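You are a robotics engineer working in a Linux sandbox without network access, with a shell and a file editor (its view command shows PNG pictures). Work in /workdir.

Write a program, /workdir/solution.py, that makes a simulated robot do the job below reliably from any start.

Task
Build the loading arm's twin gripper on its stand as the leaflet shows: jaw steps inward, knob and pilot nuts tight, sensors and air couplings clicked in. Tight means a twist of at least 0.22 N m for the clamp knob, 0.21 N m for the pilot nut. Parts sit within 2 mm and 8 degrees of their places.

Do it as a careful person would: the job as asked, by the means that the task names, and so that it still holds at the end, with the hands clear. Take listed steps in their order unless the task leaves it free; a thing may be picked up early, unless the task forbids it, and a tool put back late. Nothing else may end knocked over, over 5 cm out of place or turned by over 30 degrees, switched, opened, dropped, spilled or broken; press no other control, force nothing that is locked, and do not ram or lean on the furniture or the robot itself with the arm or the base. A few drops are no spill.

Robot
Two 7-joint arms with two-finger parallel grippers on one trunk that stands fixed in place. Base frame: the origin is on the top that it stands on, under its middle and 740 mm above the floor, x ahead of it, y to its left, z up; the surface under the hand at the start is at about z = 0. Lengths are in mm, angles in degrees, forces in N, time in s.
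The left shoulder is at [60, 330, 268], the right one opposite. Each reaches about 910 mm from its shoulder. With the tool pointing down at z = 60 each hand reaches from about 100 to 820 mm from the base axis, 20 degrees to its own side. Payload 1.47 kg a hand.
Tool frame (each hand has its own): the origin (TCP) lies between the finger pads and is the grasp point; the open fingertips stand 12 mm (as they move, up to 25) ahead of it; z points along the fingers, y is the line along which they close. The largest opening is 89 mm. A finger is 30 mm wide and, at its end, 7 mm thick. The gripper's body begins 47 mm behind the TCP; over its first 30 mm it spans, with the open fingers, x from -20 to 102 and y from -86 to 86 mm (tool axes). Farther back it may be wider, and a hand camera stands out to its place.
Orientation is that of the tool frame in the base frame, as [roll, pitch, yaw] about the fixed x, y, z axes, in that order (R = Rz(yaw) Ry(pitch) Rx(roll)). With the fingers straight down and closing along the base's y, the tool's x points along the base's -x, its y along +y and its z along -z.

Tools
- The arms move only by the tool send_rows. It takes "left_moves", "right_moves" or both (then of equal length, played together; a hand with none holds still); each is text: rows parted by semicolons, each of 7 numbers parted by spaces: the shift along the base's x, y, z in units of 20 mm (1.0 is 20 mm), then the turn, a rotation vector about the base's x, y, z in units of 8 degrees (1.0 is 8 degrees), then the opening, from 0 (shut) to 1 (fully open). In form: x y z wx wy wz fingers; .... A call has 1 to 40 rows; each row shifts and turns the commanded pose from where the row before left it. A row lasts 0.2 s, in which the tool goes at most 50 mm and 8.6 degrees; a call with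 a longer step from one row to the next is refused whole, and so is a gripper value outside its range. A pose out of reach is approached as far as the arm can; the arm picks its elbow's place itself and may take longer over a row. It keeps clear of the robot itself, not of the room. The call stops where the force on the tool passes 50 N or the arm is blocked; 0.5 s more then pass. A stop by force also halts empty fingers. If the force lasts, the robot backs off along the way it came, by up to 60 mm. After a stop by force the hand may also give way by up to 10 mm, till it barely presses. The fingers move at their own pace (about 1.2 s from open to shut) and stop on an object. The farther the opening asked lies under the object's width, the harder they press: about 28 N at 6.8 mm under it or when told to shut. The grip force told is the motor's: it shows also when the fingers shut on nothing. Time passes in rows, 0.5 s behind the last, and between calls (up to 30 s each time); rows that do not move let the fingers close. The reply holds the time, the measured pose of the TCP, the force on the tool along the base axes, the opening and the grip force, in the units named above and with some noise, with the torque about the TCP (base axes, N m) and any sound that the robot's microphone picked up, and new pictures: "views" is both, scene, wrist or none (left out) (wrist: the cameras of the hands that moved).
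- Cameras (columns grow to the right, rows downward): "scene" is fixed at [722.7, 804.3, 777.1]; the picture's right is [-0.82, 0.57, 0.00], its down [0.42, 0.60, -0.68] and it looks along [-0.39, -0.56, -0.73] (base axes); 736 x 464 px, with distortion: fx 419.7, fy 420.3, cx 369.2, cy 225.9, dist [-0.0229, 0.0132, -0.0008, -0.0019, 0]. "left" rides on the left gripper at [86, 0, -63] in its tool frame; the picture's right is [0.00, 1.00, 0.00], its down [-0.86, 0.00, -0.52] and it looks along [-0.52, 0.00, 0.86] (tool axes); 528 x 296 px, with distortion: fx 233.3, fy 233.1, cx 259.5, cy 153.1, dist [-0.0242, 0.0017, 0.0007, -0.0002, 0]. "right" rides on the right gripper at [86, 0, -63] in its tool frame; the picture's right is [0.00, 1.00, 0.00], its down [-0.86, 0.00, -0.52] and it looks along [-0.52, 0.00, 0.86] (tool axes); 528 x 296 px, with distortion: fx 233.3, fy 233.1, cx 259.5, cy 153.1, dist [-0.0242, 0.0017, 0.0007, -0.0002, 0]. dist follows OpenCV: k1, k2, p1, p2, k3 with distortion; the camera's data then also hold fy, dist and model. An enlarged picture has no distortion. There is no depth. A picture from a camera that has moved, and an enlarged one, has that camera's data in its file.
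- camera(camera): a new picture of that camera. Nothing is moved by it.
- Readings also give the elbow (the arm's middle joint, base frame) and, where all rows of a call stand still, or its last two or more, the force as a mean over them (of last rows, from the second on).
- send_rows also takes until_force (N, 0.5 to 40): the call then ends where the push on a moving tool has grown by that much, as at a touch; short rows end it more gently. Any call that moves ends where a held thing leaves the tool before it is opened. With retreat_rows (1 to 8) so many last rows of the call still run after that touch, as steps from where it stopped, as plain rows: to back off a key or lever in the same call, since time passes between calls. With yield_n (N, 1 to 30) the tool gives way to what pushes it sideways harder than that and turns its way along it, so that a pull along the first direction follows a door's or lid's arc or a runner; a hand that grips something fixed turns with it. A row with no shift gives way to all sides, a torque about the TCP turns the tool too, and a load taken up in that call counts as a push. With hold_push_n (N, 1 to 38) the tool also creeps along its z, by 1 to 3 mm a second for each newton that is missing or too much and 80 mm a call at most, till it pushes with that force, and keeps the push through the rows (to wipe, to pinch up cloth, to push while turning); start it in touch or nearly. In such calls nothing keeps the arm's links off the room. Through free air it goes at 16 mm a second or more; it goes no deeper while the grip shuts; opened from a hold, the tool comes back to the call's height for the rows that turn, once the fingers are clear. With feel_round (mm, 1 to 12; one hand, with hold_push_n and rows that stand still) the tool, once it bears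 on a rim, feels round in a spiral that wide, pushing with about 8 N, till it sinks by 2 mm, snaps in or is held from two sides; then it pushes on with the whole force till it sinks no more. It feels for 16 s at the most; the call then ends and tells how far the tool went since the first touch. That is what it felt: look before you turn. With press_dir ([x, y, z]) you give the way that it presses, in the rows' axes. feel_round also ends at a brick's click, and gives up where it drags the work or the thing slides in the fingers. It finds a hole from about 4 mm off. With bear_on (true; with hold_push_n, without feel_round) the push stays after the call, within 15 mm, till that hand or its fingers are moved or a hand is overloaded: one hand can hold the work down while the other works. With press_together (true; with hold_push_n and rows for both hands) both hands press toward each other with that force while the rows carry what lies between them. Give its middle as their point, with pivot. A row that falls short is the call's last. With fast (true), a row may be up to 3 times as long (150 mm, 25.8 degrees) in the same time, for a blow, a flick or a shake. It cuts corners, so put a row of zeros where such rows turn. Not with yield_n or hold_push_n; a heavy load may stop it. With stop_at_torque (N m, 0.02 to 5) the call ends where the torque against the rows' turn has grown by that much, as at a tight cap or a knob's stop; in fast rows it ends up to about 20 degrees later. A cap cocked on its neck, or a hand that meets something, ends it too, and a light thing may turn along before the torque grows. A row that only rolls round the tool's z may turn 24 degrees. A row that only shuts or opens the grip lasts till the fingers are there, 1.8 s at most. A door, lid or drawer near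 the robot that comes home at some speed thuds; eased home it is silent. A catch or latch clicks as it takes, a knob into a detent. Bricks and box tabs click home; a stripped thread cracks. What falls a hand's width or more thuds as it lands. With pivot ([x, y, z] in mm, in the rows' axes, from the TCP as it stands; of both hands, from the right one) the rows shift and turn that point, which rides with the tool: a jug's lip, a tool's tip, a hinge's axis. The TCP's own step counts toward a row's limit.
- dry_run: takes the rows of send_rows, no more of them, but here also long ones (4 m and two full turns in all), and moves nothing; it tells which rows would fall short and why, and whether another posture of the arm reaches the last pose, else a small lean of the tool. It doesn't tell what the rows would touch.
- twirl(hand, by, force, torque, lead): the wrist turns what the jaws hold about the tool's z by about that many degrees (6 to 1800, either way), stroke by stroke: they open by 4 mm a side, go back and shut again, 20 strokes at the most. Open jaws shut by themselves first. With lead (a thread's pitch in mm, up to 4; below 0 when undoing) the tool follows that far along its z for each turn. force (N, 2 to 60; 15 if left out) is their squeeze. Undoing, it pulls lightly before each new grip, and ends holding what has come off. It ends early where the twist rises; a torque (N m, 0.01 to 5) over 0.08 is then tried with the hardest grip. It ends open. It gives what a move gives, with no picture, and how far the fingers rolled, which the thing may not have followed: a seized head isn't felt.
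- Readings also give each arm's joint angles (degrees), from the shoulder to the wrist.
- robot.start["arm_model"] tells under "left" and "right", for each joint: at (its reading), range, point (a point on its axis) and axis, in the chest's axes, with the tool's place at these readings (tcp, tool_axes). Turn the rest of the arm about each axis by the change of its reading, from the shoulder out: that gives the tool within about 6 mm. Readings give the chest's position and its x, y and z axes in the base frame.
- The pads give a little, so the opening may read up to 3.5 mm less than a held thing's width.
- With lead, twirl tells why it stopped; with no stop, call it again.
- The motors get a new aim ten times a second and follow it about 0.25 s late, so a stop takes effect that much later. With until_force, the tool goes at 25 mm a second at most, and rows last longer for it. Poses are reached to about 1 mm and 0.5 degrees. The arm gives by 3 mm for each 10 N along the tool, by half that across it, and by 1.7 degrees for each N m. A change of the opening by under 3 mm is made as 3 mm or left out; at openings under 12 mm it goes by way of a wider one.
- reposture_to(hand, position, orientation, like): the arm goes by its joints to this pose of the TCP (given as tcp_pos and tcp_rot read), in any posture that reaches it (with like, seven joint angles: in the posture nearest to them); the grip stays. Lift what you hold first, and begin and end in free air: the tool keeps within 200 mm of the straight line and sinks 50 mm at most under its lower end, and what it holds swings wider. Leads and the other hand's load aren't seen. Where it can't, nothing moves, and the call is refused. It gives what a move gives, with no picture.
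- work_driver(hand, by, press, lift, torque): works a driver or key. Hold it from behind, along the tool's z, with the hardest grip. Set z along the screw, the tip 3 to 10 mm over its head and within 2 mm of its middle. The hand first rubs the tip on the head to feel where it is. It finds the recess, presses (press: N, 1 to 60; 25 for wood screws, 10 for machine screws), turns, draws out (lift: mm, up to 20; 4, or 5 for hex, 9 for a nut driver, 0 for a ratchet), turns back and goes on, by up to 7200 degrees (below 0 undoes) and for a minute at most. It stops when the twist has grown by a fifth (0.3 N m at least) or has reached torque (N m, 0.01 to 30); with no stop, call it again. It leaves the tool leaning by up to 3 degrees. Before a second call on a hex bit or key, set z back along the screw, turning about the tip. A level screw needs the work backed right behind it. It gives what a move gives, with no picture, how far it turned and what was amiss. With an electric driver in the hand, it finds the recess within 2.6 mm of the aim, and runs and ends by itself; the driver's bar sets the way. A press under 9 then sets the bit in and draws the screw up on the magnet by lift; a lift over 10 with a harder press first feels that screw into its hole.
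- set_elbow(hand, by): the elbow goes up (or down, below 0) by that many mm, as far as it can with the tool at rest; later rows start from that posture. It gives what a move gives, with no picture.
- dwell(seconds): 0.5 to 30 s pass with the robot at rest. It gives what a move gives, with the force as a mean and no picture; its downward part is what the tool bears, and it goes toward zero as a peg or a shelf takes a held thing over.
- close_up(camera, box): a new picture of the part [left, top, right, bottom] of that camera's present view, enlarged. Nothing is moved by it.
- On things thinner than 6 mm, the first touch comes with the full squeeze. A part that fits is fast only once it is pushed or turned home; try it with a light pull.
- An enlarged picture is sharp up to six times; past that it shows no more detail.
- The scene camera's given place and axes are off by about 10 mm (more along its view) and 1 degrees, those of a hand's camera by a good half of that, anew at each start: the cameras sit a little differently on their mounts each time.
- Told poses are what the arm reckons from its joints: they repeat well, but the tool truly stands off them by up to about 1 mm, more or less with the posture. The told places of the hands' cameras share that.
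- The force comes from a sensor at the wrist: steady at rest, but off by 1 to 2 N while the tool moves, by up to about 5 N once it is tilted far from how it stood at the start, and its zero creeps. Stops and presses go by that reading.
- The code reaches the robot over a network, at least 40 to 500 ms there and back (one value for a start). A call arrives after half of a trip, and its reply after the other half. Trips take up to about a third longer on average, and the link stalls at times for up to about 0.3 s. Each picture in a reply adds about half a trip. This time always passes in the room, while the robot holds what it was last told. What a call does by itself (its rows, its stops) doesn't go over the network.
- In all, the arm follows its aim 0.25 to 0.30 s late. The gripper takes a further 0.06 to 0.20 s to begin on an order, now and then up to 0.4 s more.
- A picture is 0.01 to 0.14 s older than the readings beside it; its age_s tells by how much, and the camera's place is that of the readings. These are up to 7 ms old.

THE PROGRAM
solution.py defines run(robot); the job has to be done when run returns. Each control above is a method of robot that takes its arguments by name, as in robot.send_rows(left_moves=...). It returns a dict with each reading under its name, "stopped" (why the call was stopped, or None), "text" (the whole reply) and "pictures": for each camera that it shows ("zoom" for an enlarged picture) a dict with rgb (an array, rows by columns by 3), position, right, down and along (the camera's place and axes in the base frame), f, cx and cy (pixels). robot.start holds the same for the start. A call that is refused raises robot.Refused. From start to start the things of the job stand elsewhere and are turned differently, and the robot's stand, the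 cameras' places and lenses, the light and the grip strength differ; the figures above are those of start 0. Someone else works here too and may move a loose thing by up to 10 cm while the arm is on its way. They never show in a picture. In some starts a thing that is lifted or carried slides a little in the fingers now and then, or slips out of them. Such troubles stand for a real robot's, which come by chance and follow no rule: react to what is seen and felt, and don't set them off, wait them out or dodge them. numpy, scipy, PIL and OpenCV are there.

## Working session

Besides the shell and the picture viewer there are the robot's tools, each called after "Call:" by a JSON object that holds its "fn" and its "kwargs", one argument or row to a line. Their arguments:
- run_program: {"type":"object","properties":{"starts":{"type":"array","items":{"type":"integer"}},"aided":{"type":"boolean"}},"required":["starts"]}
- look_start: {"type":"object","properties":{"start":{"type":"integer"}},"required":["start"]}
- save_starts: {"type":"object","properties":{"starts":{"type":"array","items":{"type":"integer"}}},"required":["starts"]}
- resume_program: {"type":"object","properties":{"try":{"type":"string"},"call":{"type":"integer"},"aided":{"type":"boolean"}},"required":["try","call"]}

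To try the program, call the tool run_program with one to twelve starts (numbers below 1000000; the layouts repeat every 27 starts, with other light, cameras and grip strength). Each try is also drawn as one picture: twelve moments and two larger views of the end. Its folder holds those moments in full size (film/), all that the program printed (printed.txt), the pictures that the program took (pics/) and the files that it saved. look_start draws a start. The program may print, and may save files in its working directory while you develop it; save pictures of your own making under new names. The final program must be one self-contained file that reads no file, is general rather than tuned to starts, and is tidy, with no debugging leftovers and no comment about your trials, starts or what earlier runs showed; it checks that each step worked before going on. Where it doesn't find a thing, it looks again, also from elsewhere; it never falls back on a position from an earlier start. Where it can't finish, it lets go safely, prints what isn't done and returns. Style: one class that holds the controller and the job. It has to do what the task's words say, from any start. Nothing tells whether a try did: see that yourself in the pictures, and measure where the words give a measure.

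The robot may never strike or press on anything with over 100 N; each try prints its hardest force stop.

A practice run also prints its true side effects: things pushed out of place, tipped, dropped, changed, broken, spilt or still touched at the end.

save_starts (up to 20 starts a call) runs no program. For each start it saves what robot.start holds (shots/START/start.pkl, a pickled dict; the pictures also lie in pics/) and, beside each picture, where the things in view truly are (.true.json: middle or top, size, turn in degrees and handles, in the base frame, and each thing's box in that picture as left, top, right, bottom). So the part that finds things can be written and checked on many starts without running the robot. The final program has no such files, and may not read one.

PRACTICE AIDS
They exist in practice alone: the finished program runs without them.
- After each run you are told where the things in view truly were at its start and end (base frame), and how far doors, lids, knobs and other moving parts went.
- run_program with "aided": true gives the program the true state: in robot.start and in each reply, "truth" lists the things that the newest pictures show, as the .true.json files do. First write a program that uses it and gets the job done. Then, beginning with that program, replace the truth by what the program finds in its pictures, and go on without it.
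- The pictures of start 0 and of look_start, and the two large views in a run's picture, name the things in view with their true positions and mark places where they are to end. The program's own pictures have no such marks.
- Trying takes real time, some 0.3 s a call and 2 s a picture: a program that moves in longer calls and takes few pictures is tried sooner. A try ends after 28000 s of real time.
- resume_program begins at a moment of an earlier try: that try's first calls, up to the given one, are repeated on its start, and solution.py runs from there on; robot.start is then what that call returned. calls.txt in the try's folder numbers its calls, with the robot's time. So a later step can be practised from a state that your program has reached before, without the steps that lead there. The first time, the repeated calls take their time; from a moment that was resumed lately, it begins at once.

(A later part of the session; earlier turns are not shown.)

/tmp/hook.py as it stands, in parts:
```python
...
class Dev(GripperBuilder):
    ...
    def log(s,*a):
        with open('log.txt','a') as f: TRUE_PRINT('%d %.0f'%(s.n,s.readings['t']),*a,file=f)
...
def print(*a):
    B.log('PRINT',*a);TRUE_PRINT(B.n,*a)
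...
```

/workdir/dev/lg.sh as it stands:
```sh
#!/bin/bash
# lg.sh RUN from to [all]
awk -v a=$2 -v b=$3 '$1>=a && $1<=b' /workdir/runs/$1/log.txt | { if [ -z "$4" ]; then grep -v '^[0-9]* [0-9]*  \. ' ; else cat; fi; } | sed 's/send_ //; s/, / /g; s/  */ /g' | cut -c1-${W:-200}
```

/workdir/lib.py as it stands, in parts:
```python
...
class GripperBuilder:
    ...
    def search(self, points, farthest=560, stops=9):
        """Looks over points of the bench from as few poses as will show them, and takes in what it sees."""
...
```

```bash
cd /workdir; for r in 1 27 30 31 32 34 36; do echo == $r; grep -B3 -A0 "twirl 1 {'by': 1800" runs/015_start$r/log.txt | grep -v '^--' | sed "s/send_ //; s/, / /g; s/  */ /g; s/{'by': 1800 'force': 20 'torque': 0.3 'lead': 2.6}//; s/'//g" | cut -c1-170 | head -24; done | grep -v "shut and hold" | head -130
```

```text
== 1
103 214 . 2 [ 368.2 -197.9 99.5] F [-0.1 -0.3 -0.2] w 35.9 J3 -4 J7 -5 
104 216 . 8 {until_force: 5} [ 368.1 -198. 92. ] F [-0.4 -0.3 0.3] w 35.9 J3 -4 J7 -5 [stopped in row 8 (right hand): force]
105 219 . 10 [ 368.4 -198.4 92. ] F [-0.1 -0.3 -0.5] w 35.9 J3 -12 J7 -71 
106 288 . twirl 1  [ 367.9 -197.8 88.3] F [-0.1 -0.4 0.1] w 54.1 J3 29 J7 157 [fingers rolled: 1140.0 strokes: 7]
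107 289 . 1 {until_force: 6} [ 366.8 -197.9 82.8] F [0.3 -0.1 0.1] w 54.1 J3 29 J7 157 
108 353 . twirl 1  [ 368.3 -197.8 78.3] F [0.0 -0.6 0.0] w 54.1 J3 30 J7 157 [fingers rolled: 900.0 strokes: 6]
109 355 . 1 {until_force: 6} [ 367.6 -199.1 76.9] F [-0.3 -0.2 -0.1] w 54.1 J3 30 J7 157 
110 402 . twirl 1  [ 367.6 -197.9 75.8] F [-0.4 0.1 -0.1] w 54.1 J3 12 J7 11 [fingers rolled: 369.0 strokes: 5 stopped: the twist at the wrist rose to the torque asked fo
423 1151 . 2 [ 308.6 -137.8 152.8] F [0.3 -0.2 -1.1] w 27.3 J3 -7 J7 -3 
424 1154 . 8 {until_force: 5} [ 309. -136.4 145.9] F [-0.1 -0.5 -0.5] w 27.3 J3 -7 J7 -3 [stopped in row 8 (right hand): force]
425 1157 . 10 [ 308.7 -136.9 145.5] F [-0.2 -0.4 -1.1] w 27.3 J3 -18 J7 -67 
426 1223 . twirl 1  [ 308.5 -137.8 139.7] F [0.2 -0.1 -0.1] w 41.6 J3 53 J7 175 [fingers rolled: 1180.0 strokes: 7]
427 1224 . 1 {until_force: 6} [ 308.5 -138. 136.7] F [0.1 -0.2 0.1] w 41.6 J3 55 J7 174 
428 1287 . twirl 1  [ 307.6 -137.9 133.1] F [0.0 -0.4 -0.1] w 41.6 J3 55 J7 175 [fingers rolled: 900.0 strokes: 6]
429 1288 . 1 {until_force: 6} [ 308.7 -136.7 133.3] F [0.2 -0.4 -0.1] w 41.6 J3 56 J7 174 
430 1325 . twirl 1  [ 307.9 -137.2 131.9] F [0.2 -0.1 -0.5] w 41.6 J3 41 J7 117 [fingers rolled: 309.0 strokes: 4 stopped: the twist at the wrist rose to the torque asked
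443 1360 . 2 [ 428.3 -257.3 151.7] F [0.2 -0.6 -1.0] w 27.3 J3 11 J7 -6 
444 1362 . 8 {until_force: 5} [ 428.4 -257.7 141.9] F [0.2 -0.5 -1.0] w 27.3 J3 11 J7 -6 
445 1365 . 10 [ 428.9 -257.9 141.7] F [0.0 -0.5 -1.0] w 27.3 J3 3 J7 -75 
446 1430 . twirl 1  [ 428.1 -257.8 136.5] F [0.0 -0.5 0.1] w 41.6 J3 23 J7 161 [fingers rolled: 1140.0 strokes: 7]
447 1431 . 1 {until_force: 6} [ 427.9 -257.8 135.3] F [0.2 -0.8 0.3] w 41.6 J3 23 J7 161 
448 1494 . twirl 1  [ 427.5 -258. 132.5] F [0.3 -0.3 0.3] w 41.6 J3 64 J7 175 [fingers rolled: 930.0 strokes: 6]
449 1495 . 1 {until_force: 6} [ 428.5 -258. 132.4] F [0.2 -0.7 0.1] w 41.6 J3 65 J7 174 
450 1532 . twirl 1  [ 428.5 -258.3 132.1] F [0.5 -0.8 0.0] w 41.6 J3 39 J7 99 [fingers rolled: 309.0 strokes: 4 stopped: the twist at the wrist rose to the torque asked f
== 27
107 227 . 2 [367.1 197.8 98.6] F [-0.5 0.3 0.1] w 34.8 J3 1 J7 -7 
108 230 . 8 {until_force: 5} [367.3 197.8 90.4] F [-0.5 0.7 -0.3] w 34.8 J3 2 J7 -7 [stopped in row 8 (left hand): force]
109 233 . 11 [367.1 197.6 90.9] F [0.0 -0.3 -0.5] w 34.8 J3 12 J7 72 
110 301 . twirl 1  [367.9 197.7 85.5] F [-0.2 0.3 0.7] w 52.0 J3 -10 J7 -162 [fingers rolled: 1140.0 strokes: 7]
111 302 . 1 {until_force: 6} [366.9 198.2 82.2] F [0.1 0.4 0.7] w 52.0 J3 -10 J7 -162 
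112 366 . twirl 1  [367.5 197.7 79.5] F [-0.5 0.1 0.1] w 52.0 J3 -7 J7 -155 [fingers rolled: 890.0 strokes: 6]
113 367 . 1 {until_force: 6} [367.4 197.8 76.2] F [0.0 0.3 0.5] w 52.0 J3 -7 J7 -155 
114 415 . twirl 1  [367.2 197.8 74.8] F [-0.1 0.5 0.4] w 52.0 J3 15 J7 47 [fingers rolled: 386.0 strokes: 5 stopped: the twist at the wrist rose to the torque asked for]
393 1055 . 2 [427.2 257.4 152.5] F [0.3 0.1 -0.5] w 27.6 J3 0 J7 -3 
394 1058 . 8 {until_force: 5} [426.8 257.6 141.9] F [-0.3 0.4 -0.7] w 27.6 J3 0 J7 -3 
395 1061 . 11 [426.8 257.1 142. ] F [0.2 -0.3 -0.7] w 27.6 J3 8 J7 73 
396 1125 . twirl 1  [427.4 257.7 135.7] F [0.3 0.1 0.3] w 42.1 J3 -11 J7 -153 [fingers rolled: 1130.0 strokes: 7]
397 1126 . 1 {until_force: 6} [427.4 257.7 135.7] F [0.7 0.2 0.2] w 42.1 J3 -11 J7 -153 
398 1189 . twirl 1  [427. 257.5 132.5] F [0.2 0.0 0.2] w 41.6 J3 -10 J7 -154 [fingers rolled: 900.0 strokes: 6]
399 1190 . 1 {until_force: 6} [426.7 257.8 131.5] F [0.1 0.0 0.5] w 41.6 J3 -10 J7 -154 
400 1246 . twirl 1  [427.2 258.1 129.2] F [0.2 0.1 0.1] w 41.1 J3 0 J7 -55 [fingers rolled: 421.0 strokes: 7 stopped: the twist at the wrist rose to the torque asked for]
429 1314 . 2 [306.3 137. 150.5] F [0.0 -0.1 -0.5] w 27.3 J3 12 J7 -13 
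430 1316 . 7 {until_force: 5} [306.7 137.4 140.3] F [0.0 0.5 -0.3] w 27.3 J3 12 J7 -13 
431 1319 . 11 [306.7 137.4 140.8] F [-1.0 -3.2 -1.0] w 27.3 J3 27 J7 62 
432 1343 . twirl 1  [311.6 140.9 143.5] F [0.2 0.3 0.1] w 0.0 J3 0 J7 4 [fingers rolled: 250.0 strokes: 2 stopped: the grip shut on nothing]
433 1344 . 1 {until_force: 6} [307.3 137.3 142.1] F [0.2 0.6 0.0] w 0.0 J3 0 J7 4 
435 1347 . 1 {until_force: 6} [306.2 137.8 141.1] F [0.3 0.3 0.2] w 0.0 J3 1 J7 4 
== 30
116 211 . 2 [ 367.7 -269.2 99. ] F [-0.1 0.2 -0.1] w 35.5 J3 7 J7 -6 
117 213 . 8 {until_force: 5} [ 367.5 -269.2 92. ] F [-0.6 0.4 -0.1] w 35.5 J3 7 J7 -6 [stopped in row 8 (right hand): force]
118 216 . 10 [ 368.1 -269.1 91.8] F [-0.1 0.0 -0.4] w 35.5 J3 -3 J7 -73 
119 282 . twirl 1  [ 367.8 -268.8 87. ] F [0.0 -0.1 0.5] w 53.8 J3 64 J7 175 [fingers rolled: 1180.0 strokes: 7]
120 283 . 1 {until_force: 6} [ 367.1 -269.1 82.5] F [-0.4 -0.2 0.4] w 53.8 J3 66 J7 173 
121 347 . twirl 1  [ 368. -268.8 80.1] F [-0.3 0.3 0.5] w 53.1 J3 54 J7 175 [fingers rolled: 890.0 strokes: 6]
122 348 . 1 {until_force: 6} [ 367.4 -269.1 77.9] F [-0.2 0.0 0.1] w 53.1 J3 56 J7 174 
123 395 . twirl 1  [ 368.2 -268.5 76.5] F [-0.3 -0.3 0.0] w 51.8 J3 15 J7 -12 [fingers rolled: 386.0 strokes: 5 stopped: the twist at the wrist rose to the torque asked f
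414 998 . 2 [ 308.1 -209. 152.5] F [0.2 0.1 -0.5] w 27.2 J3 13 J7 -11 
415 1000 . 8 {until_force: 5} [ 307.8 -209.1 144.3] F [0.1 0.2 -0.8] w 27.2 J3 13 J7 -11 [stopped in row 8 (right hand): force]
416 1003 . 10 [ 308.4 -209.4 144.9] F [-0.3 -0.1 -0.3] w 27.2 J3 -1 J7 -74 
417 1068 . twirl 1  [ 307.9 -209.1 138.6] F [0.0 0.4 0.3] w 41.6 J3 47 J7 175 [fingers rolled: 1180.0 strokes: 7]
418 1069 . 1 {until_force: 6} [ 307.7 -209. 136.1] F [-0.2 0.0 0.5] w 41.6 J3 48 J7 174 
419 1132 . twirl 1  [ 307.4 -208.8 132.7] F [0.1 0.1 0.6] w 41.6 J3 48 J7 175 [fingers rolled: 900.0 strokes: 6]
420 1132 . 1 {until_force: 6} [ 308.8 -208.5 132.4] F [0.0 0.4 0.6] w 41.6 J3 50 J7 174 
421 1177 . twirl 1  [ 307.4 -209. 131.2] F [-0.1 0.2 0.6] w 41.6 J3 17 J7 34 [fingers rolled: 363.0 strokes: 5 stopped: the twist at the wrist rose to the torque asked fo
434 1203 . 2 [ 427.9 -328.4 152.5] F [0.0 0.3 0.0] w 28.2 J3 0 J7 0 
435 1206 . 8 {until_force: 5} [ 427.6 -328.5 143.9] F [-0.1 0.1 0.1] w 28.2 J3 0 J7 0 [stopped in row 8 (right hand): force]
436 1208 . 11 [ 427.9 -329. 144.7] F [-0.5 -0.4 0.8] w 28.2 J3 -7 J7 -73 
437 1273 . twirl 1  [ 427.7 -329.3 138.1] F [-0.3 0.3 0.8] w 41.9 J3 17 J7 161 [fingers rolled: 1140.0 strokes: 7]
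438 1274 . 1 {until_force: 6} [ 428. -329.1 135.9] F [-0.3 0.0 0.9] w 41.9 J3 17 J7 161 
439 1336 . twirl 1  [ 428.7 -329.4 133.2] F [-0.6 0.3 0.9] w 42.2 J3 60 J7 175 [fingers rolled: 930.0 strokes: 6]
440 1337 . 1 {until_force: 6} [ 428.5 -328.7 133.1] F [-0.3 0.5 1.0] w 42.2 J3 62 J7 174 
441 1374 . twirl 1  [ 428. -328.8 131.9] F [-0.4 0.0 1.3] w 42.2 J3 46 J7 121 [fingers rolled: 309.0 strokes: 4 stopped: the twist at the wrist rose to the torque asked f
== 31
93 169 . 2 [366.9 197.9 98.2] F [0.4 -0.2 -0.3] w 36.0 J3 5 J7 -8 
94 171 . 8 {until_force: 5} [367.3 197.7 87.4] F [0.1 0.1 -0.1] w 36.0 J3 5 J7 -8 
95 174 . 11 [367. 197.6 87.5] F [0.3 -0.3 -0.1] w 36.0 J3 16 J7 71 
96 240 . twirl 1  [367.3 197.6 82.7] F [0.1 -0.4 0.2] w 54.0 J3 -10 J7 -164 [fingers rolled: 1140.0 strokes: 7]
97 241 . 1 {until_force: 6} [368. 198.6 81.5] F [0.1 -0.4 0.3] w 54.0 J3 -10 J7 -164 
98 306 . twirl 1  [367.8 197.9 78.3] F [0.1 -0.4 -0.2] w 53.6 J3 -6 J7 -155 [fingers rolled: 890.0 strokes: 6]
99 307 . 1 {until_force: 6} [366.6 198.4 76.3] F [0.3 -0.7 0.0] w 53.6 J3 -6 J7 -155 
100 354 . twirl 1  [368.2 197.8 75.3] F [0.4 -0.3 0.0] w 53.2 J3 14 J7 35 [fingers rolled: 386.0 strokes: 5 stopped: the twist at the wrist rose to the torque asked for]
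554 1315 . 2 [427.2 257.8 151.6] F [0.0 -1.2 -1.2] w 27.2 J3 -15 J7 0 
555 1318 . 8 {until_force: 5} [427.7 257.1 140.1] F [-0.1 -0.9 -1.1] w 27.2 J3 -15 J7 0 
556 1320 . 11 [427.8 257.2 140.1] F [-0.1 -1.0 -1.2] w 27.2 J3 -6 J7 76 
557 1385 . twirl 1  [427.7 257.9 135.3] F [-0.2 -1.0 -0.3] w 41.6 J3 -15 J7 -163 [fingers rolled: 1140.0 strokes: 7]
558 1386 . 1 {until_force: 6} [427.5 257.7 133.9] F [-0.2 -0.9 -0.2] w 41.6 J3 -15 J7 -163 
559 1450 . twirl 1  [427.6 257.7 132. ] F [0.0 -1.1 -0.5] w 41.6 J3 -9 J7 -154 [fingers rolled: 890.0 strokes: 6]
560 1450 . 1 {until_force: 6} [427.5 257.8 130.8] F [0.1 -1.1 -0.6] w 41.6 J3 -9 J7 -154 
561 1497 . twirl 1  [427.9 257.6 130.1] F [-0.4 -0.9 -0.4] w 42.0 J3 0 J7 -59 [fingers rolled: 304.0 strokes: 6 stopped: the twist at the wrist rose to the torque asked f
574 1522 . 3 [307.8 138.7 151.3] F [0.5 -1.4 -1.0] w 26.8 J3 12 J7 -12 
575 1524 . 8 {until_force: 5} [306.9 138.8 139.8] F [0.0 -1.1 -1.2] w 26.8 J3 12 J7 -12 
576 1527 . 11 [306.5 138.2 139.1] F [0.0 -1.8 -1.1] w 26.8 J3 27 J7 62 
577 1593 . twirl 1  [307.4 137.5 136.4] F [-0.3 -1.2 -0.3] w 41.6 J3 -54 J7 -175 [fingers rolled: 1180.0 strokes: 7]
578 1594 . 1 {until_force: 6} [307.1 139.1 134.2] F [-0.3 -1.2 -0.3] w 41.6 J3 -56 J7 -174 
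579 1657 . twirl 1  [307.1 138.1 132.7] F [-0.4 -1.0 -0.7] w 41.6 J3 -56 J7 -175 [fingers rolled: 900.0 strokes: 6]
580 1658 . 1 {until_force: 6} [306.9 139.4 130.3] F [-0.2 -0.9 -0.5] w 41.6 J3 -57 J7 -174 
581 1683 . twirl 1  [307.7 139.1 129.9] F [-0.1 -1.2 -0.4] w 41.6 J3 -31 J7 -95 [fingers rolled: 132.0 strokes: 3 stopped: the twist at the wrist rose to the torque asked
== 32
106 212 . 2 [367.1 268.5 99. ] F [-0.3 -0.3 0.0] w 36.0 J3 -12 J7 0 
107 214 . 8 {until_force: 5} [366.4 268.5 90.5] F [-0.5 0.0 0.0] w 36.0 J3 -12 J7 0 [stopped in row 8 (left hand): force]
108 217 . 11 [367.3 268.1 91.3] F [-0.4 -0.4 0.2] w 36.0 J3 0 J7 74 
109 285 . twirl 1  [367.6 267.9 86.7] F [-0.3 -0.2 0.4] w 53.9 J3 -64 J7 -175 [fingers rolled: 1180.0 strokes: 7]
110 286 . 1 {until_force: 6} [366.6 268.3 82.3] F [-0.4 -0.2 0.4] w 53.9 J3 -66 J7 -174 
111 350 . twirl 1  [366.4 268.6 79.5] F [-0.3 0.1 0.5] w 53.9 J3 -54 J7 -175 [fingers rolled: 890.0 strokes: 6]
112 351 . 1 {until_force: 6} [367.3 268.8 77.5] F [-0.4 -0.2 0.2] w 53.9 J3 -54 J7 -175 
113 399 . twirl 1  [367.3 268.8 75.9] F [-0.2 -0.5 0.5] w 53.9 J3 -25 J7 -48 [fingers rolled: 391.0 strokes: 5 stopped: the twist at the wrist rose to the torque asked fo
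379 949 . 2 [427.2 327.8 150.4] F [-0.6 -1.5 -0.4] w 27.5 J3 -32 J7 9 
380 951 . 7 {until_force: 5} [427.2 327.7 143.4] F [-0.3 -1.6 -0.1] w 27.3 J3 -32 J7 8 [stopped in row 7 (left hand): force]
381 954 . 10 [427.2 327.8 143.6] F [-0.5 -1.4 -0.5] w 27.3 J3 -21 J7 80 
382 1020 . twirl 1  [427.6 327.5 138.4] F [-0.2 -1.8 0.4] w 41.5 J3 -68 J7 -175 [fingers rolled: 1180.0 strokes: 7]
383 1021 . 1 {until_force: 6} [428. 328.2 135. ] F [0.0 -1.8 0.4] w 41.5 J3 -69 J7 -174 
384 1084 . twirl 1  [428.1 328.3 131.7] F [0.0 -1.5 0.2] w 41.5 J3 -61 J7 -175 [fingers rolled: 890.0 strokes: 6]
385 1084 . 1 {until_force: 6} [426.8 327.9 131.7] F [-0.1 -2.0 0.2] w 41.5 J3 -62 J7 -174 
386 1130 . twirl 1  [426.9 329. 130.3] F [-0.2 -1.8 0.3] w 41.5 J3 -31 J7 -41 [fingers rolled: 391.0 strokes: 5 stopped: the twist at the wrist rose to the torque asked f
== 34
112 212 . 2 [ 368.2 -268.7 99.1] F [0.0 0.4 -0.2] w 35.9 J3 19 J7 -11 
113 214 . 8 {until_force: 5} [ 368.3 -268.8 91.7] F [-0.6 -0.3 0.1] w 35.9 J3 19 J7 -10 [stopped in row 7 (right hand): force]
114 217 . 10 [ 368.4 -269. 91.7] F [0.1 0.4 -0.5] w 35.9 J3 7 J7 -77 
115 284 . twirl 1  [ 367.2 -268.4 87. ] F [0.1 0.4 0.2] w 54.0 J3 65 J7 175 [fingers rolled: 1180.0 strokes: 7]
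116 285 . 1 {until_force: 6} [ 367.5 -268.2 81.8] F [0.0 0.2 0.2] w 54.0 J3 67 J7 174 
117 349 . twirl 1  [ 367.3 -268.4 79.8] F [0.1 0.5 -0.1] w 54.0 J3 54 J7 175 [fingers rolled: 890.0 strokes: 6]
118 349 . 1 {until_force: 6} [ 368.2 -269.2 77.4] F [-0.2 0.2 0.3] w 54.0 J3 55 J7 175 
119 396 . twirl 1  [ 367.3 -268.7 76.5] F [0.2 0.4 -0.2] w 54.0 J3 16 J7 -11 [fingers rolled: 387.0 strokes: 5 stopped: the twist at the wrist rose to the torque asked fo
381 921 . 2 [ 308.1 -209.3 151.2] F [0.3 0.6 -0.8] w 27.9 J3 -1 J7 -2 
382 923 . 8 {until_force: 5} [ 308.1 -209.2 144.2] F [0.3 0.1 -1.2] w 27.9 J3 -1 J7 -3 [stopped in row 8 (right hand): force]
383 926 . 10 [ 307.9 -209.1 144.2] F [0.0 0.4 -0.8] w 27.9 J3 -15 J7 -65 
384 991 . twirl 1  [ 307.3 -209.2 138.5] F [0.5 0.3 0.0] w 42.4 J3 47 J7 175 [fingers rolled: 1180.0 strokes: 7]
385 992 . 1 {until_force: 6} [ 308.1 -209. 135.2] F [0.6 0.5 0.3] w 42.4 J3 48 J7 174 
386 1055 . twirl 1  [ 308.5 -208.9 131.5] F [0.0 0.6 0.2] w 41.6 J3 49 J7 175 [fingers rolled: 900.0 strokes: 6]
```

```bash
cd /workdir; cat > dev/t17.py <<'E'
import re,glob,numpy as np
for f in sorted(glob.glob('runs/01[2-9]_start*/log.txt')+glob.glob('runs/02*_start*/log.txt')):
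    L=open(f).read().split('\n');kind=None
    for i,l in enumerate(L):
        m=re.search(r'STEP \d+ (\w+)',l)
        if m: kind=m[1]
        if ' SEAT ' in l and kind in('knob','nut'):
            V=lambda l:np.array(re.findall(r'\[([^\]]*)\]',l)[0].split(),float)
            seat=V(l);rest=[]
            for k in L[i+1:]:
                if 'STEP' in k: break
                rest.append(k)
            d=[k for k in rest if "until_force': 5" in k or "until_force': 4" in k];tw=[k for k in rest if 'twirl' in k]
            if not d or not tw: continue
            tot=sum(float(re.search(r'rolled: ([-\d.]+)',k)[1]) for k in tw)
            b=rest[rest.index(tw[0])-1]
            print(f[5:-8],kind,(V(d[0])-seat).round(1),'STOP' if 'stopped' in d[0] else '    ',(V(b)-seat).round(1),re.search(r'F (\[.*?\])',b)[1],'first',(V(tw[0])-seat)[2].round(1),'tot',tot,'end',(V(tw[-1])-seat)[2].round(1))
E
./py dev/t17.py
```

```text
012_start0 knob [ 0.  -0.1 10.6]      [ 0.  -0.1 10.6] [-0.6, 0.4, -0.6] first 6.4 tot 2354.0 end 3.2
012_start0 nut [-0.1 -0.9  8.7]      [-0.1 -0.9  8.7] [-0.6, 0.1, -0.8] first 4.0 tot 2255.0 end -1.5
012_start0 nut [ 0.5  0.  12.8] STOP [ 0.5  0.  12.8] [-1.4, 0.6, 0.0] first 8.2 tot 2378.0 end 3.9
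012_start2 knob [ 0.2  0.6 14.1] STOP [ 0.2  0.6 14.1] [0.0, 0.3, 0.1] first 11.3 tot 2363.0 end 9.2
012_start2 nut [-0.5  0.  11.5] STOP [-0.5  0.  11.5] [0.9, -0.3, -0.6] first 7.6 tot 2322.0 end 1.1
012_start2 nut [-0.2  0.3  9. ]      [-0.2  0.3  9. ] [0.7, -0.5, -1.0] first 2.5 tot 2284.0 end -2.6
012_start5 knob [ 0.4 -0.4 15.3] STOP [ 0.4 -0.4 15.3] [-0.7, 0.5, 0.4] first 13.2 tot 2382.0 end 10.4
012_start5 nut [ 0.1  0.  12.9] STOP [ 0.1  0.  12.9] [-0.9, 1.2, 0.1] first 10.0 tot 2362.0 end 5.4
012_start7 knob [-0.1  0.  14.5] STOP [-0.1  0.  14.5] [0.0, -0.6, 0.1] first 10.5 tot 2369.0 end 6.8
012_start7 nut [-0.4 -0.6 12.4] STOP [-0.4 -0.6 12.4] [-1.7, -0.2, 0.2] first 8.6 tot 2372.0 end 4.8
012_start7 nut [-0.2 -0.1  8.9]      [-0.2 -0.1  8.9] [-1.6, -0.2, -1.0] first 4.1 tot 2231.0 end -0.6
015_start1 knob [ 0.6  0.2 15.1] STOP [ 0.9 -0.2 15.1] [-0.1, -0.3, -0.5] first 11.4 tot 2409.0 end -1.1
015_start1 nut [ 0.5  0.6 13.1] STOP [ 0.2  0.1 12.7] [-0.2, -0.4, -1.1] first 6.9 tot 2389.0 end -0.9
015_start1 nut [-0.2  0.1  9.7]      [ 0.3 -0.1  9.5] [0.0, -0.5, -1.0] first 4.3 tot 2379.0 end -0.1
015_start2 knob [-0.2 -0.1 14.3] STOP [ 0.2 -0.2 14.9] [-0.1, 0.2, 0.3] first 8.8 tot 2433.0 end -0.9
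015_start27 knob [ 0.3  0.3 13.7] STOP [ 0.1  0.1 14.2] [0.0, -0.3, -0.5] first 8.8 tot 2416.0 end -1.9
015_start27 nut [-0.6  0.5  9.7]      [-0.6  0.   9.8] [0.2, -0.3, -0.7] first 3.5 tot 2451.0 end -3.0
015_start27 nut [-0.1 -0.3  8.7]      [-0.1 -0.3  9.2] [-1.0, -3.2, -1.0] first 11.9 tot 250.0 end 10.6
015_start30 knob [ 0.2 -0.2 14.7] STOP [ 0.8 -0.1 14.5] [-0.1, 0.0, -0.4] first 9.7 tot 2456.0 end -0.8
015_start30 nut [-0.5 -0.5 11.6] STOP [ 0.1 -0.8 12.2] [-0.3, -0.1, -0.3] first 5.9 tot 2443.0 end -1.5
015_start30 nut [-0.5  0.5 11.1] STOP [-0.2  0.  11.9] [-0.5, -0.4, 0.8] first 5.3 tot 2379.0 end -0.9
015_start31 knob [ 0.2 -0.6 11.1]      [-0.1 -0.7 11.2] [0.3, -0.3, -0.1] first 6.4 tot 2416.0 end -1.0
015_start31 nut [-0.3 -0.6  9. ]      [-0.2 -0.5  9. ] [-0.1, -1.0, -1.2] first 4.2 tot 2334.0 end -1.0
015_start31 nut [ 0.1 -0.4  9.5]      [-0.3 -1.   8.8] [0.0, -1.8, -1.1] first 6.1 tot 2212.0 end -0.4
015_start32 knob [-0.4  0.3 13.7] STOP [ 0.5 -0.1 14.5] [-0.4, -0.4, 0.2] first 9.9 tot 2461.0 end -0.9
015_start32 nut [ 0.  -0.3 12.2] STOP [ 0.  -0.2 12.4] [-0.5, -1.4, -0.5] first 7.2 tot 2461.0 end -0.9
015_start34 knob [ 0.1  0.  15. ] STOP [ 0.2 -0.2 15. ] [0.1, 0.4, -0.5] first 10.3 tot 2457.0 end -0.2
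015_start34 nut [ 0.  -0.3 13.1] STOP [-0.2 -0.2 13.1] [0.0, 0.4, -0.8] first 7.4 tot 2442.0 end -0.3
015_start34 nut [-0.8  0.1  7.7] STOP [0.  0.3 7.7] [0.5, 1.4, -0.2] first 2.9 tot 2179.0 end -0.8
015_start36 knob [-0.5 -0.1 14.5] STOP [-0.4  0.2 14.3] [-0.7, -0.2, -0.3] first 9.9 tot 2417.0 end -0.9
015_start36 nut [-0.4  0.3 11.5] STOP [ 0.  -0.1 11.9] [-0.3, -0.2, -0.9] first 6.3 tot 2394.0 end -1.6
015_start36 nut [ 0.5 -0.6 12.5] STOP [ 0.3 -1.1 12.6] [0.0, 0.3, -1.5] first 7.3 tot 2443.0 end -1.2
015_start37 knob [ 0.   0.2 14.5] STOP [ 0.3 -0.5 15.1] [-0.1, -0.4, 0.1] first 12.2 tot 2416.0 end -1.4
015_start46 knob [ 0.1  0.4 14.5] STOP [ 0.1  0.4 14.5] [-2.1, -0.8, 0.8] first 9.3 tot 2458.0 end -2.8
```

```bash
cd /workdir; grep -E "STEP|CHECK|Setback" runs/015_start31/log.txt | cut -c1-80 | sed -n 12,45p; W=170 dev/lg.sh 015_start31 473 500 all; grep -h CHECK runs/015_start*/log.txt | awk '{print $4,$5}' | sort | uniq -c
```

```text
155 480 STEP 4 piston real 911 cpu 122
179 529 CHECK piston 0
179 529 STEP 5 piston real 978 cpu 131
208 608 CHECK piston 0
208 608 STEP 6 jaw real 1088 cpu 150
225 637 CHECK jaw 0
225 637 STEP 7 jaw real 1128 cpu 155
241 663 CHECK jaw 0
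241 663 STEP 8 jaw real 1167 cpu 159
257 695 CHECK jaw 0
257 695 STEP 9 jaw real 1218 cpu 162
274 726 CHECK jaw 0
274 726 STEP 10 jaw real 1268 cpu 168
285 754 PRINT Setback: the jaw slipped out of the fingers.
287 757 STEP 10 jaw real 1304 cpu 174
305 803 PRINT Setback: the fingers do not get round the jaw.
307 807 STEP 10 jaw real 1393 cpu 194
323 848 PRINT Setback: the jaw has slid in the fingers.
330 866 STEP 10 jaw real 1474 cpu 209
335 887 PRINT Setback: the fingers do not get round the jaw.
337 891 STEP 10 jaw real 1506 cpu 219
359 944 PRINT Setback: the jaw slipped out of the fingers.
361 948 STEP 10 jaw real 1576 cpu 228
389 989 CHECK jaw 0
389 989 STEP 11 jaw real 1634 cpu 235
443 1107 PRINT Setback: the jaw slipped out of the fingers.
445 1109 STEP 11 jaw real 1801 cpu 281
489 1190 CHECK jaw 0
489 1190 STEP 12 cover real 1929 cpu 299
505 1223 CHECK cover 0
505 1223 STEP 13 cover real 1973 cpu 305
512 1240 PRINT Setback: the cover slipped out of the fingers.
514 1243 STEP 13 cover real 1994 cpu 309
542 1288 CHECK cover 0
473 1162 INSPECT jaw[-260 -150 1] y-74 t0 e0.00 c0.00 -> jaw[-260 -150 0] y-74 t0 e0.76 c0.96
473 1162 GRASP left jaw direct cost 17 lean 0 open 22 [439.1 491.3 40.9]
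474 1165 . 5 [440.1 491.2 94.4] F [0.0 -0.8 0.0] w 21.6 J3 -17 J7 -53 
475 1168 . 11 {'until_force': 7} [439.3 491. 40.7] F [0.1 -1.1 -0.5] w 21.6 J3 -16 J7 -56 
476 1169 . 1 [439.3 491.1 40.7] F [0.0 -1.0 0.1] w 11.6 J3 -15 J7 -57 
477 1172 . 9 [439.4 490.9 108.4] F [0.2 -1.1 -0.5] w 11.6 J3 -16 J7 -53 
479 1177 . 18 [276.3 129.7 138.6] F [0.2 -1.0 -0.3] w 11.6 J3 33 J7 40 
480 1178 . set_e 1 {'by': 250} [276.1 129.9 138.5] F [0.1 -0.8 -0.6] w 11.6 J3 24 J7 45 ['left OOR: row 1']
481 1178 HELD [ 0.1 -0. 0.1] [ 0. -0. -0.] 0.61
481 1178 STAND [0.14 0.36 0.15] 0.06
481 1178 SEAT [275.5 130. 106. ] lean 0
482 1181 . 3 [275.2 129.9 121.9] F [0.3 -1.3 -0.7] w 11.6 J3 25 J7 45 
483 1182 . 3 [275. 129.7 120.7] F [0.3 -1.2 -0.6] w 11.6 J3 25 J7 45 
484 1184 . 10 {'until_force': 10} [275.3 129.3 112.7] F [-0.2 -0.6 -0.8] w 11.6 J3 26 J7 45 ['stopped in row 7 (left hand): force']
485 1185 . 3 [274.4 129.8 115.6] F [0.2 -1.0 -0.4] w 11.6 J3 25 J7 45 
486 1187 . 8 {'until_force': 10} [275.1 129.3 106.8] F [0.1 -0.6 0.4] w 11.6 J3 26 J7 45 ['stopped in row 7 (left hand): force']
487 1188 . 1 [275. 129.4 106.7] F [0.0 -0.9 -0.2] w 21.6 J3 26 J7 45 
488 1190 . 4 [274.6 130. 148.6] F [0.0 -0.9 -0.4] w 21.6 J3 24 J7 45 
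489 1190 STAND [-0.2 0.14 0.24] 0.07
489 1190 CHECK jaw 0
489 1190 STEP 12 cover real 1929 cpu 299
491 1199 . 19 [599.4 276.9 100.2] F [0.3 -1.1 -0.4] w 88.8 J3 2 J7 21 
492 1199 INSPECT cover[-220 108 0] y135 t0 e0.67 c0.94 -> cover[-220 108 0] y135 t0 e0.61 c0.98
492 1199 GRASP left cover direct cost 22 lean 0 open 36 [599.9 276.3 38.4]
493 1201 . 5 [600.2 276.5 92.1] F [0.3 -0.9 -0.3] w 36.0 J3 2 J7 21 
494 1204 . 11 {'until_force': 7} [600.6 275.9 38.8] F [0.2 -1.0 -0.3] w 36.0 J3 2 J7 21 
495 1206 . 1 [600.6 275.9 38.6] F [0.1 -1.0 -0.4] w 26.0 J3 2 J7 21 
496 1209 . 9 [599.9 276.3 106.6] F [0.0 -1.1 -1.0] w 26.0 J3 2 J7 21 
498 1212 . 9 [428.1 258.4 173.4] F [0.0 -0.8 -1.0] w 25.6 J3 5 J7 -4 
499 1212 HELD [-0.2 0. 0.1] [ 0. -0. -0.] 0.64
499 1212 STAND [-0.24 0.05 0.05] 0.01
499 1212 SEAT [428.4 257.7 114.1] lean 0
500 1214 . 2 [428.5 256.9 158.8] F [0.2 -1.0 -1.0] w 25.6 J3 5 J7 -5 
     10 bar 0
     20 body 0
     14 cover 0
     55 jaw 0
     20 piston 0
```

View /workdir/runs/015_start31/film.png

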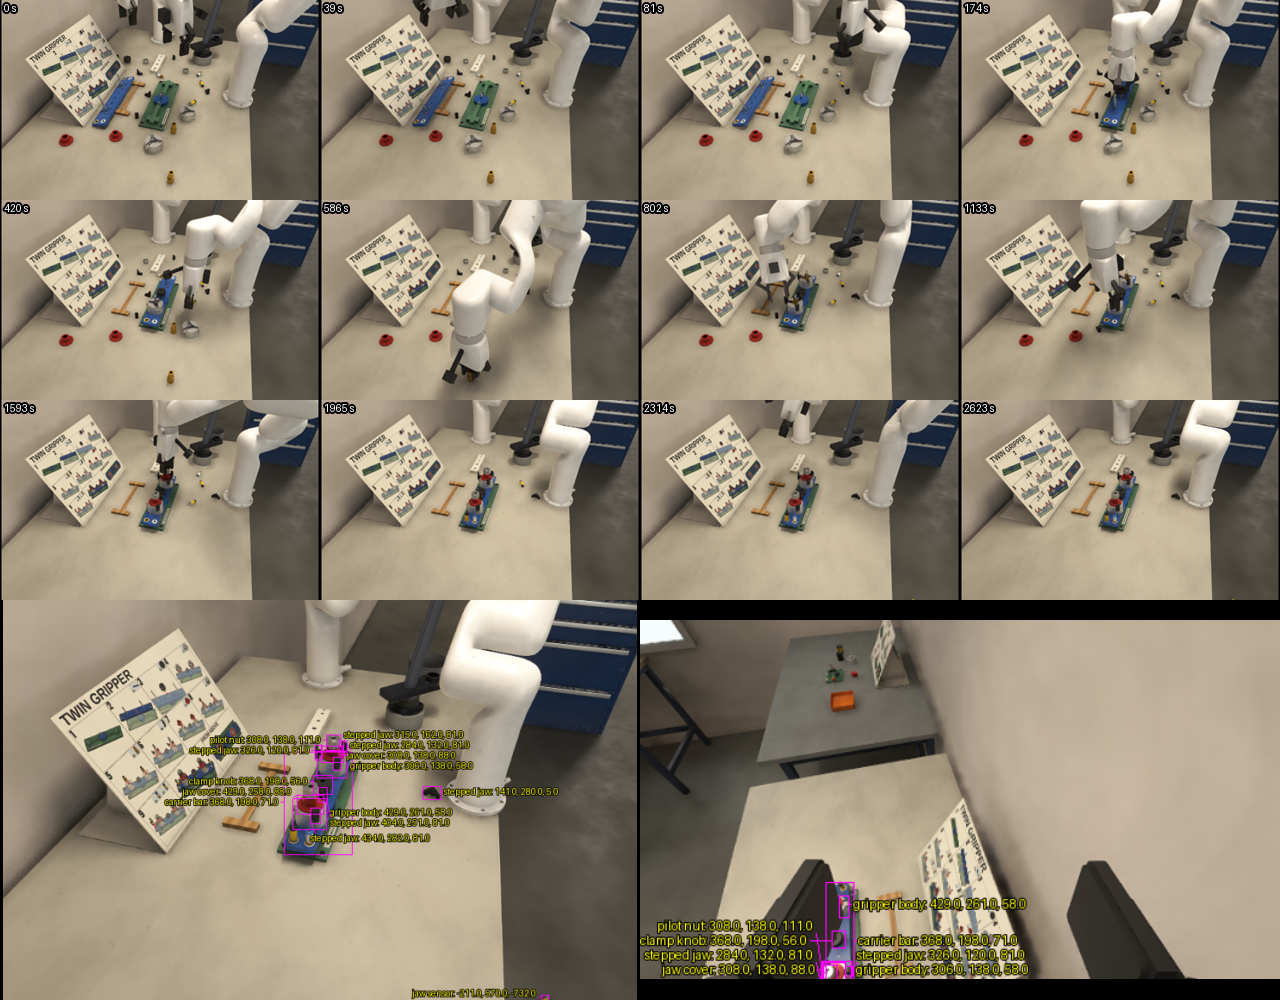

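```bash
cd /workdir; W=190 dev/lg.sh 015_start46 60 130 all | grep -v "^[0-9]* [0-9]* \. [0-9]* \[" ; echo; W=190 dev/lg.sh 015_start8 68 80 all; grep -h "passed its limit" runs/015_start{31,46}/log.txt | cut -c1-150
```

```text
68 112 SEARCH left 387 {'rack': 1 'bar': 1 'knob': 1 'body': 2 'piston': 2 'jaw': 6 'cover': 2 'nut': 2 'coupling': 2 'sensor': 2}
68 112 bar[ 1 139 12] y0 t0 e0.79 c0.00; rack[301 94 0] y0 t0 e0.86 c0.00; jaw[82 76 0] y-145 t0 e0.90 c0.65; knob[ 252 -179 0] y134 t0 e0.62 c0.67; sensor[370 28 9] y-78 t93 e0.66 c0.60; se
68 112 STEP 0 bar real 414 cpu 61
68 112 NOWAY [389. 93. 102.]
68 112 NOWAY [389. 93. 102.]
68 112 NOWAY [393. 97. 102.]
68 112 NOWAY [393. 97. 102.]
68 112 NOWAY [389. 93. 102.]
68 112 NOWAY [389. 93. 102.]
68 112 NOWAY [393. 97. 102.]
68 112 NOWAY [393. 97. 102.]
68 112 NOWAY [389. 93. 102.]
68 112 NOWAY [389. 93. 102.]
68 112 NOWAY [393. 97. 102.]
68 112 NOWAY [393. 97. 102.]
68 112 NOWAY [389. 93. 102.]
68 112 NOWAY [389. 93. 102.]
68 112 NOWAY [393. 97. 102.]
68 112 NOWAY [393. 97. 102.]
68 112 NOWAY [397. 101. 102.]
68 112 NOWAY [397. 101. 102.]
68 112 NOWAY [393. 97. 102.]
68 112 NOWAY [393. 97. 102.]
68 112 PRINT Setback: no bar can be got.
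70 146 STEP 0 bar real 590 cpu 130
70 146 NOWAY [389. 93. 102.]
70 146 NOWAY [389. 93. 102.]
70 146 NOWAY [393. 97. 102.]
70 146 NOWAY [393. 97. 102.]
70 146 NOWAY [397. 101. 102.]
70 146 NOWAY [397. 101. 102.]
70 146 NOWAY [393. 97. 102.]
70 146 NOWAY [393. 97. 102.]
70 146 NOWAY [389. 93. 102.]
70 146 NOWAY [389. 93. 102.]
70 146 NOWAY [393. 97. 102.]
70 146 NOWAY [393. 97. 102.]
70 146 NOWAY [397. 101. 102.]
70 146 NOWAY [397. 101. 102.]
70 146 NOWAY [393. 97. 102.]
70 146 NOWAY [393. 97. 102.]
70 146 NOWAY [389. 93. 102.]
70 146 NOWAY [389. 93. 102.]
70 146 NOWAY [393. 97. 102.]
70 146 NOWAY [393. 97. 102.]
70 146 PRINT Setback: no bar can be got.
72 178 STEP 0 bar real 672 cpu 192
72 178 NOWAY [397. 101. 102.]
72 178 NOWAY [397. 101. 102.]
72 178 NOWAY [393. 97. 102.]
72 178 NOWAY [393. 97. 102.]
72 178 NOWAY [389. 93. 102.]
72 178 NOWAY [389. 93. 102.]
72 178 NOWAY [393. 97. 102.]
72 178 NOWAY [393. 97. 102.]
72 178 NOWAY [397. 101. 102.]
72 178 NOWAY [397. 101. 102.]
72 178 NOWAY [393. 97. 102.]
72 178 NOWAY [393. 97. 102.]
72 178 NOWAY [389. 93. 102.]
72 178 NOWAY [389. 93. 102.]
72 178 NOWAY [393. 97. 102.]
72 178 NOWAY [393. 97. 102.]
72 178 NOWAY [397. 101. 102.]
72 178 NOWAY [397. 101. 102.]
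72 178 NOWAY [393. 97. 102.]
72 178 NOWAY [393. 97. 102.]
72 178 PRINT Setback: no bar can be got.
74 210 STEP 0 bar real 753 cpu 254
74 210 NOWAY [389. 93. 102.]
74 210 NOWAY [389. 93. 102.]
74 210 NOWAY [393. 97. 102.]
74 210 NOWAY [393. 97. 102.]
74 210 NOWAY [397. 101. 102.]
74 210 NOWAY [397. 101. 102.]
74 210 NOWAY [393. 97. 102.]
74 210 NOWAY [393. 97. 102.]
74 210 NOWAY [389. 93. 102.]
74 210 NOWAY [389. 93. 102.]
74 210 NOWAY [393. 97. 102.]
74 210 NOWAY [393. 97. 102.]
74 210 NOWAY [397. 101. 102.]
74 210 NOWAY [397. 101. 102.]
74 210 NOWAY [393. 97. 102.]
74 210 NOWAY [393. 97. 102.]
74 210 NOWAY [389. 93. 102.]
74 210 NOWAY [389. 93. 102.]
74 210 NOWAY [393. 97. 102.]
74 210 NOWAY [393. 97. 102.]
74 210 PRINT Setback: no bar can be got.
76 242 STEP 0 bar real 853 cpu 317
76 242 NOWAY [397. 101. 102.]
76 242 NOWAY [397. 101. 102.]
80 266 INSPECT bar[ 1 139 12] y0 t0 e0.79 c0.00 -> bar[ 1 139 12] y0 t0 e0.78 c0.00
80 266 GRASP left bar direct cost 862 lean 9 open 68 [393.3 96.9 39.3]
82 271 . 11 {'until_force': 7} [393. 96.1 39.5] F [0.2 0.0 0.5] w 67.9 J3 -20 J7 96 
87 280 HELD [-0.1 -0.1 -0.1] [ 0. 0.1 -0. ] 0.75
87 280 STAND [ 0.38 -0.38 0.03] 0.01
87 280 SEAT [295.4 195.3 55.9] lean 9
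90 289 . 17 {'until_force': 12} [294.9 195.3 67.4] F [-0.8 -0.8 -5.6] w 58.1 J3 -22 J7 104 ['stopped in row 11 (left hand): force']
91 292 . 3 {'hold_push_n': 12 'feel_round': 3} [294. 195.4 55.8] F [1.0 -0.8 -5.3] w 58.1 J3 -21 J7 106 ['the left tool went since the first touch: [-0.9 0.2 -11.4]' 'stopped in row 3 (left 
92 293 . 4 {'until_force': 14} [294. 195.1 55.7] F [0.3 0.0 -5.8] w 58.1 J3 -20 J7 106 ['stopped in row 4 (left hand): force']
95 297 STAND [-0.65 -0.36 -0.15] 0.03
95 297 CHECK bar 0
95 297 STEP 1 knob real 930 cpu 330
98 304 . set_e 1 {'by': 250} [481.6 135.7 219.6] F [-0.3 -0.1 0.4] w 88.8 J3 -46 J7 -17 ['left OOR: row 1']
100 304 SEARCH left 79 {'rack': 1 'rest': 1 'knob': 1 'body': 2 'piston': 2 'jaw': 6 'cover': 2 'nut': 2 'coupling': 2 'sensor': 2}
103 323 INSPECT knob[ 252 -179 0] y134 t0 e0.62 c0.67 -> knob[ 252 -178 0] y134 t0 e0.45 c0.99
103 323 GRASP left knob move cost 36 lean 10 open 45 [ -9.1 143.6 36.1]
105 330 . 11 {'until_force': 7} [ -9. 143.2 37.3] F [-0.1 0.1 0.4] w 45.6 J3 2 J7 -17 
111 348 . set_e 1 {'by': 250} [355.8 510.8 104.1] F [0.0 0.0 0.0] w 35.3 J3 -53 J7 5 ['left OOR: row 1']
112 351 . 11 {'until_force': 9} [355.3 510.8 50. ] F [0.0 0.3 0.3] w 35.3 J3 -53 J7 -6 
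113 355 . 14 {'until_force': 4} [355.6 510.9 36.9] F [-0.2 0.3 0.9] w 35.3 J3 -51 J7 -9 ['stopped in row 14 (left hand): force']
118 362 . set_e 1 {'by': 250} [353.7 509.5 98.4] F [-0.2 0.0 0.4] w 88.8 J3 -32 J7 6 ['left OOR: row 1']
119 362 INSPECT knob[-260 -180 0] y164 t0 e0.00 c0.00 -> knob[-260 -180 0] y135 t0 e0.47 c0.99
119 362 GRASP left knob direct cost 1 lean 0 open 45 [353.3 509.4 36.3]
121 370 . 11 {'until_force': 7} [353.6 509.9 35.8] F [-0.3 0.2 0.5] w 44.9 J3 -33 J7 -1 
126 379 HELD SLID [5.83 3.46] [-0. 0. 5.8] [-0. -3.5 -0. ] 0.56
126 379 STAND [-0.84 -0.01 0.97] 0.07
126 379 PRINT Setback: the knob has slid in the fingers.
130 390 . set_e 1 {'by': 250} [353.9 509. 104.2] F [-0.2 0.0 0.1] w 34.8 J3 -32 J7 7 ['left OOR: row 1']

69 126 . 18 [476.9 241.2 91.4] F [0.0 -0.6 -0.3] w 88.8 J3 -11 J7 43 
70 126 INSPECT bar[-69 100 9] y179 t20 e0.74 c0.00 -> bar[-69 98 11] y179 t20 e0.75 c0.00
70 126 GRASP left bar direct cost 111 lean 10 open 69 [476.6 243. 31.6]
71 128 . 5 [477.6 242.9 85.6] F [-0.2 -0.6 -0.3] w 68.8 J3 -11 J7 42 
72 131 . 11 {'until_force': 7} [476.6 243.4 32. ] F [-0.1 -1.0 0.2] w 68.8 J3 -13 J7 31 
73 133 . 1 [476.4 243.6 32. ] F [-0.4 -1.1 0.6] w 59.2 J3 -13 J7 32 
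74 137 . 9 [477. 242.9 100.3] F [-0.1 -0.8 -6.8] w 59.2 J3 -17 J7 45 
76 144 . 32 [302.8 206.3 97.3] F [0.0 -0.5 -6.0] w 58.8 J3 -25 J7 -96 
77 146 . set_e 1 {'by': 250} [303.3 206.4 97.2] F [-0.4 -0.4 -6.5] w 58.8 J3 -18 J7 -101 ['left OOR: row 1']
78 146 HELD SLID [1.45 9.12] [-0.1 -0.1 1.5] [ 0. 9.1 -0. ] 0.43
78 146 STAND [0.1 0.04 0.03] 0.0
78 146 PRINT Setback: the bar has slid in the fingers.
79 151 . 6 [302.9 206.2 165.8] F [-0.6 -0.5 -6.6] w 58.8 J3 -12 J7 -103 
79 151 NOWAY [477. 243. 100.]
79 151 PRINT Setback: the bar cannot be set down.
80 152 . 2 [303.7 206. 175.2] F [-0.4 -0.5 -6.2] w 58.8 J3 -11 J7 -103 
80 152 NOWAY [477. 243. 100.]
80 152 PRINT Setback: the bar cannot be set down.
304 802  . send_ 5  [475.  213.9 102.8] F [-2.3, 0.4, 3.0] w 50.4 J3 -29 J7 -61 ['stopped in row 5 (left hand): the force on the tool passed its limit
508 1818  . send_ 5  [298.8 100.   95.1] F [2.8, -0.8, 5.4] w 45.1 J3 -112 J7 -132 ['stopped in row 5 (left hand): the force on the tool passed its li
```

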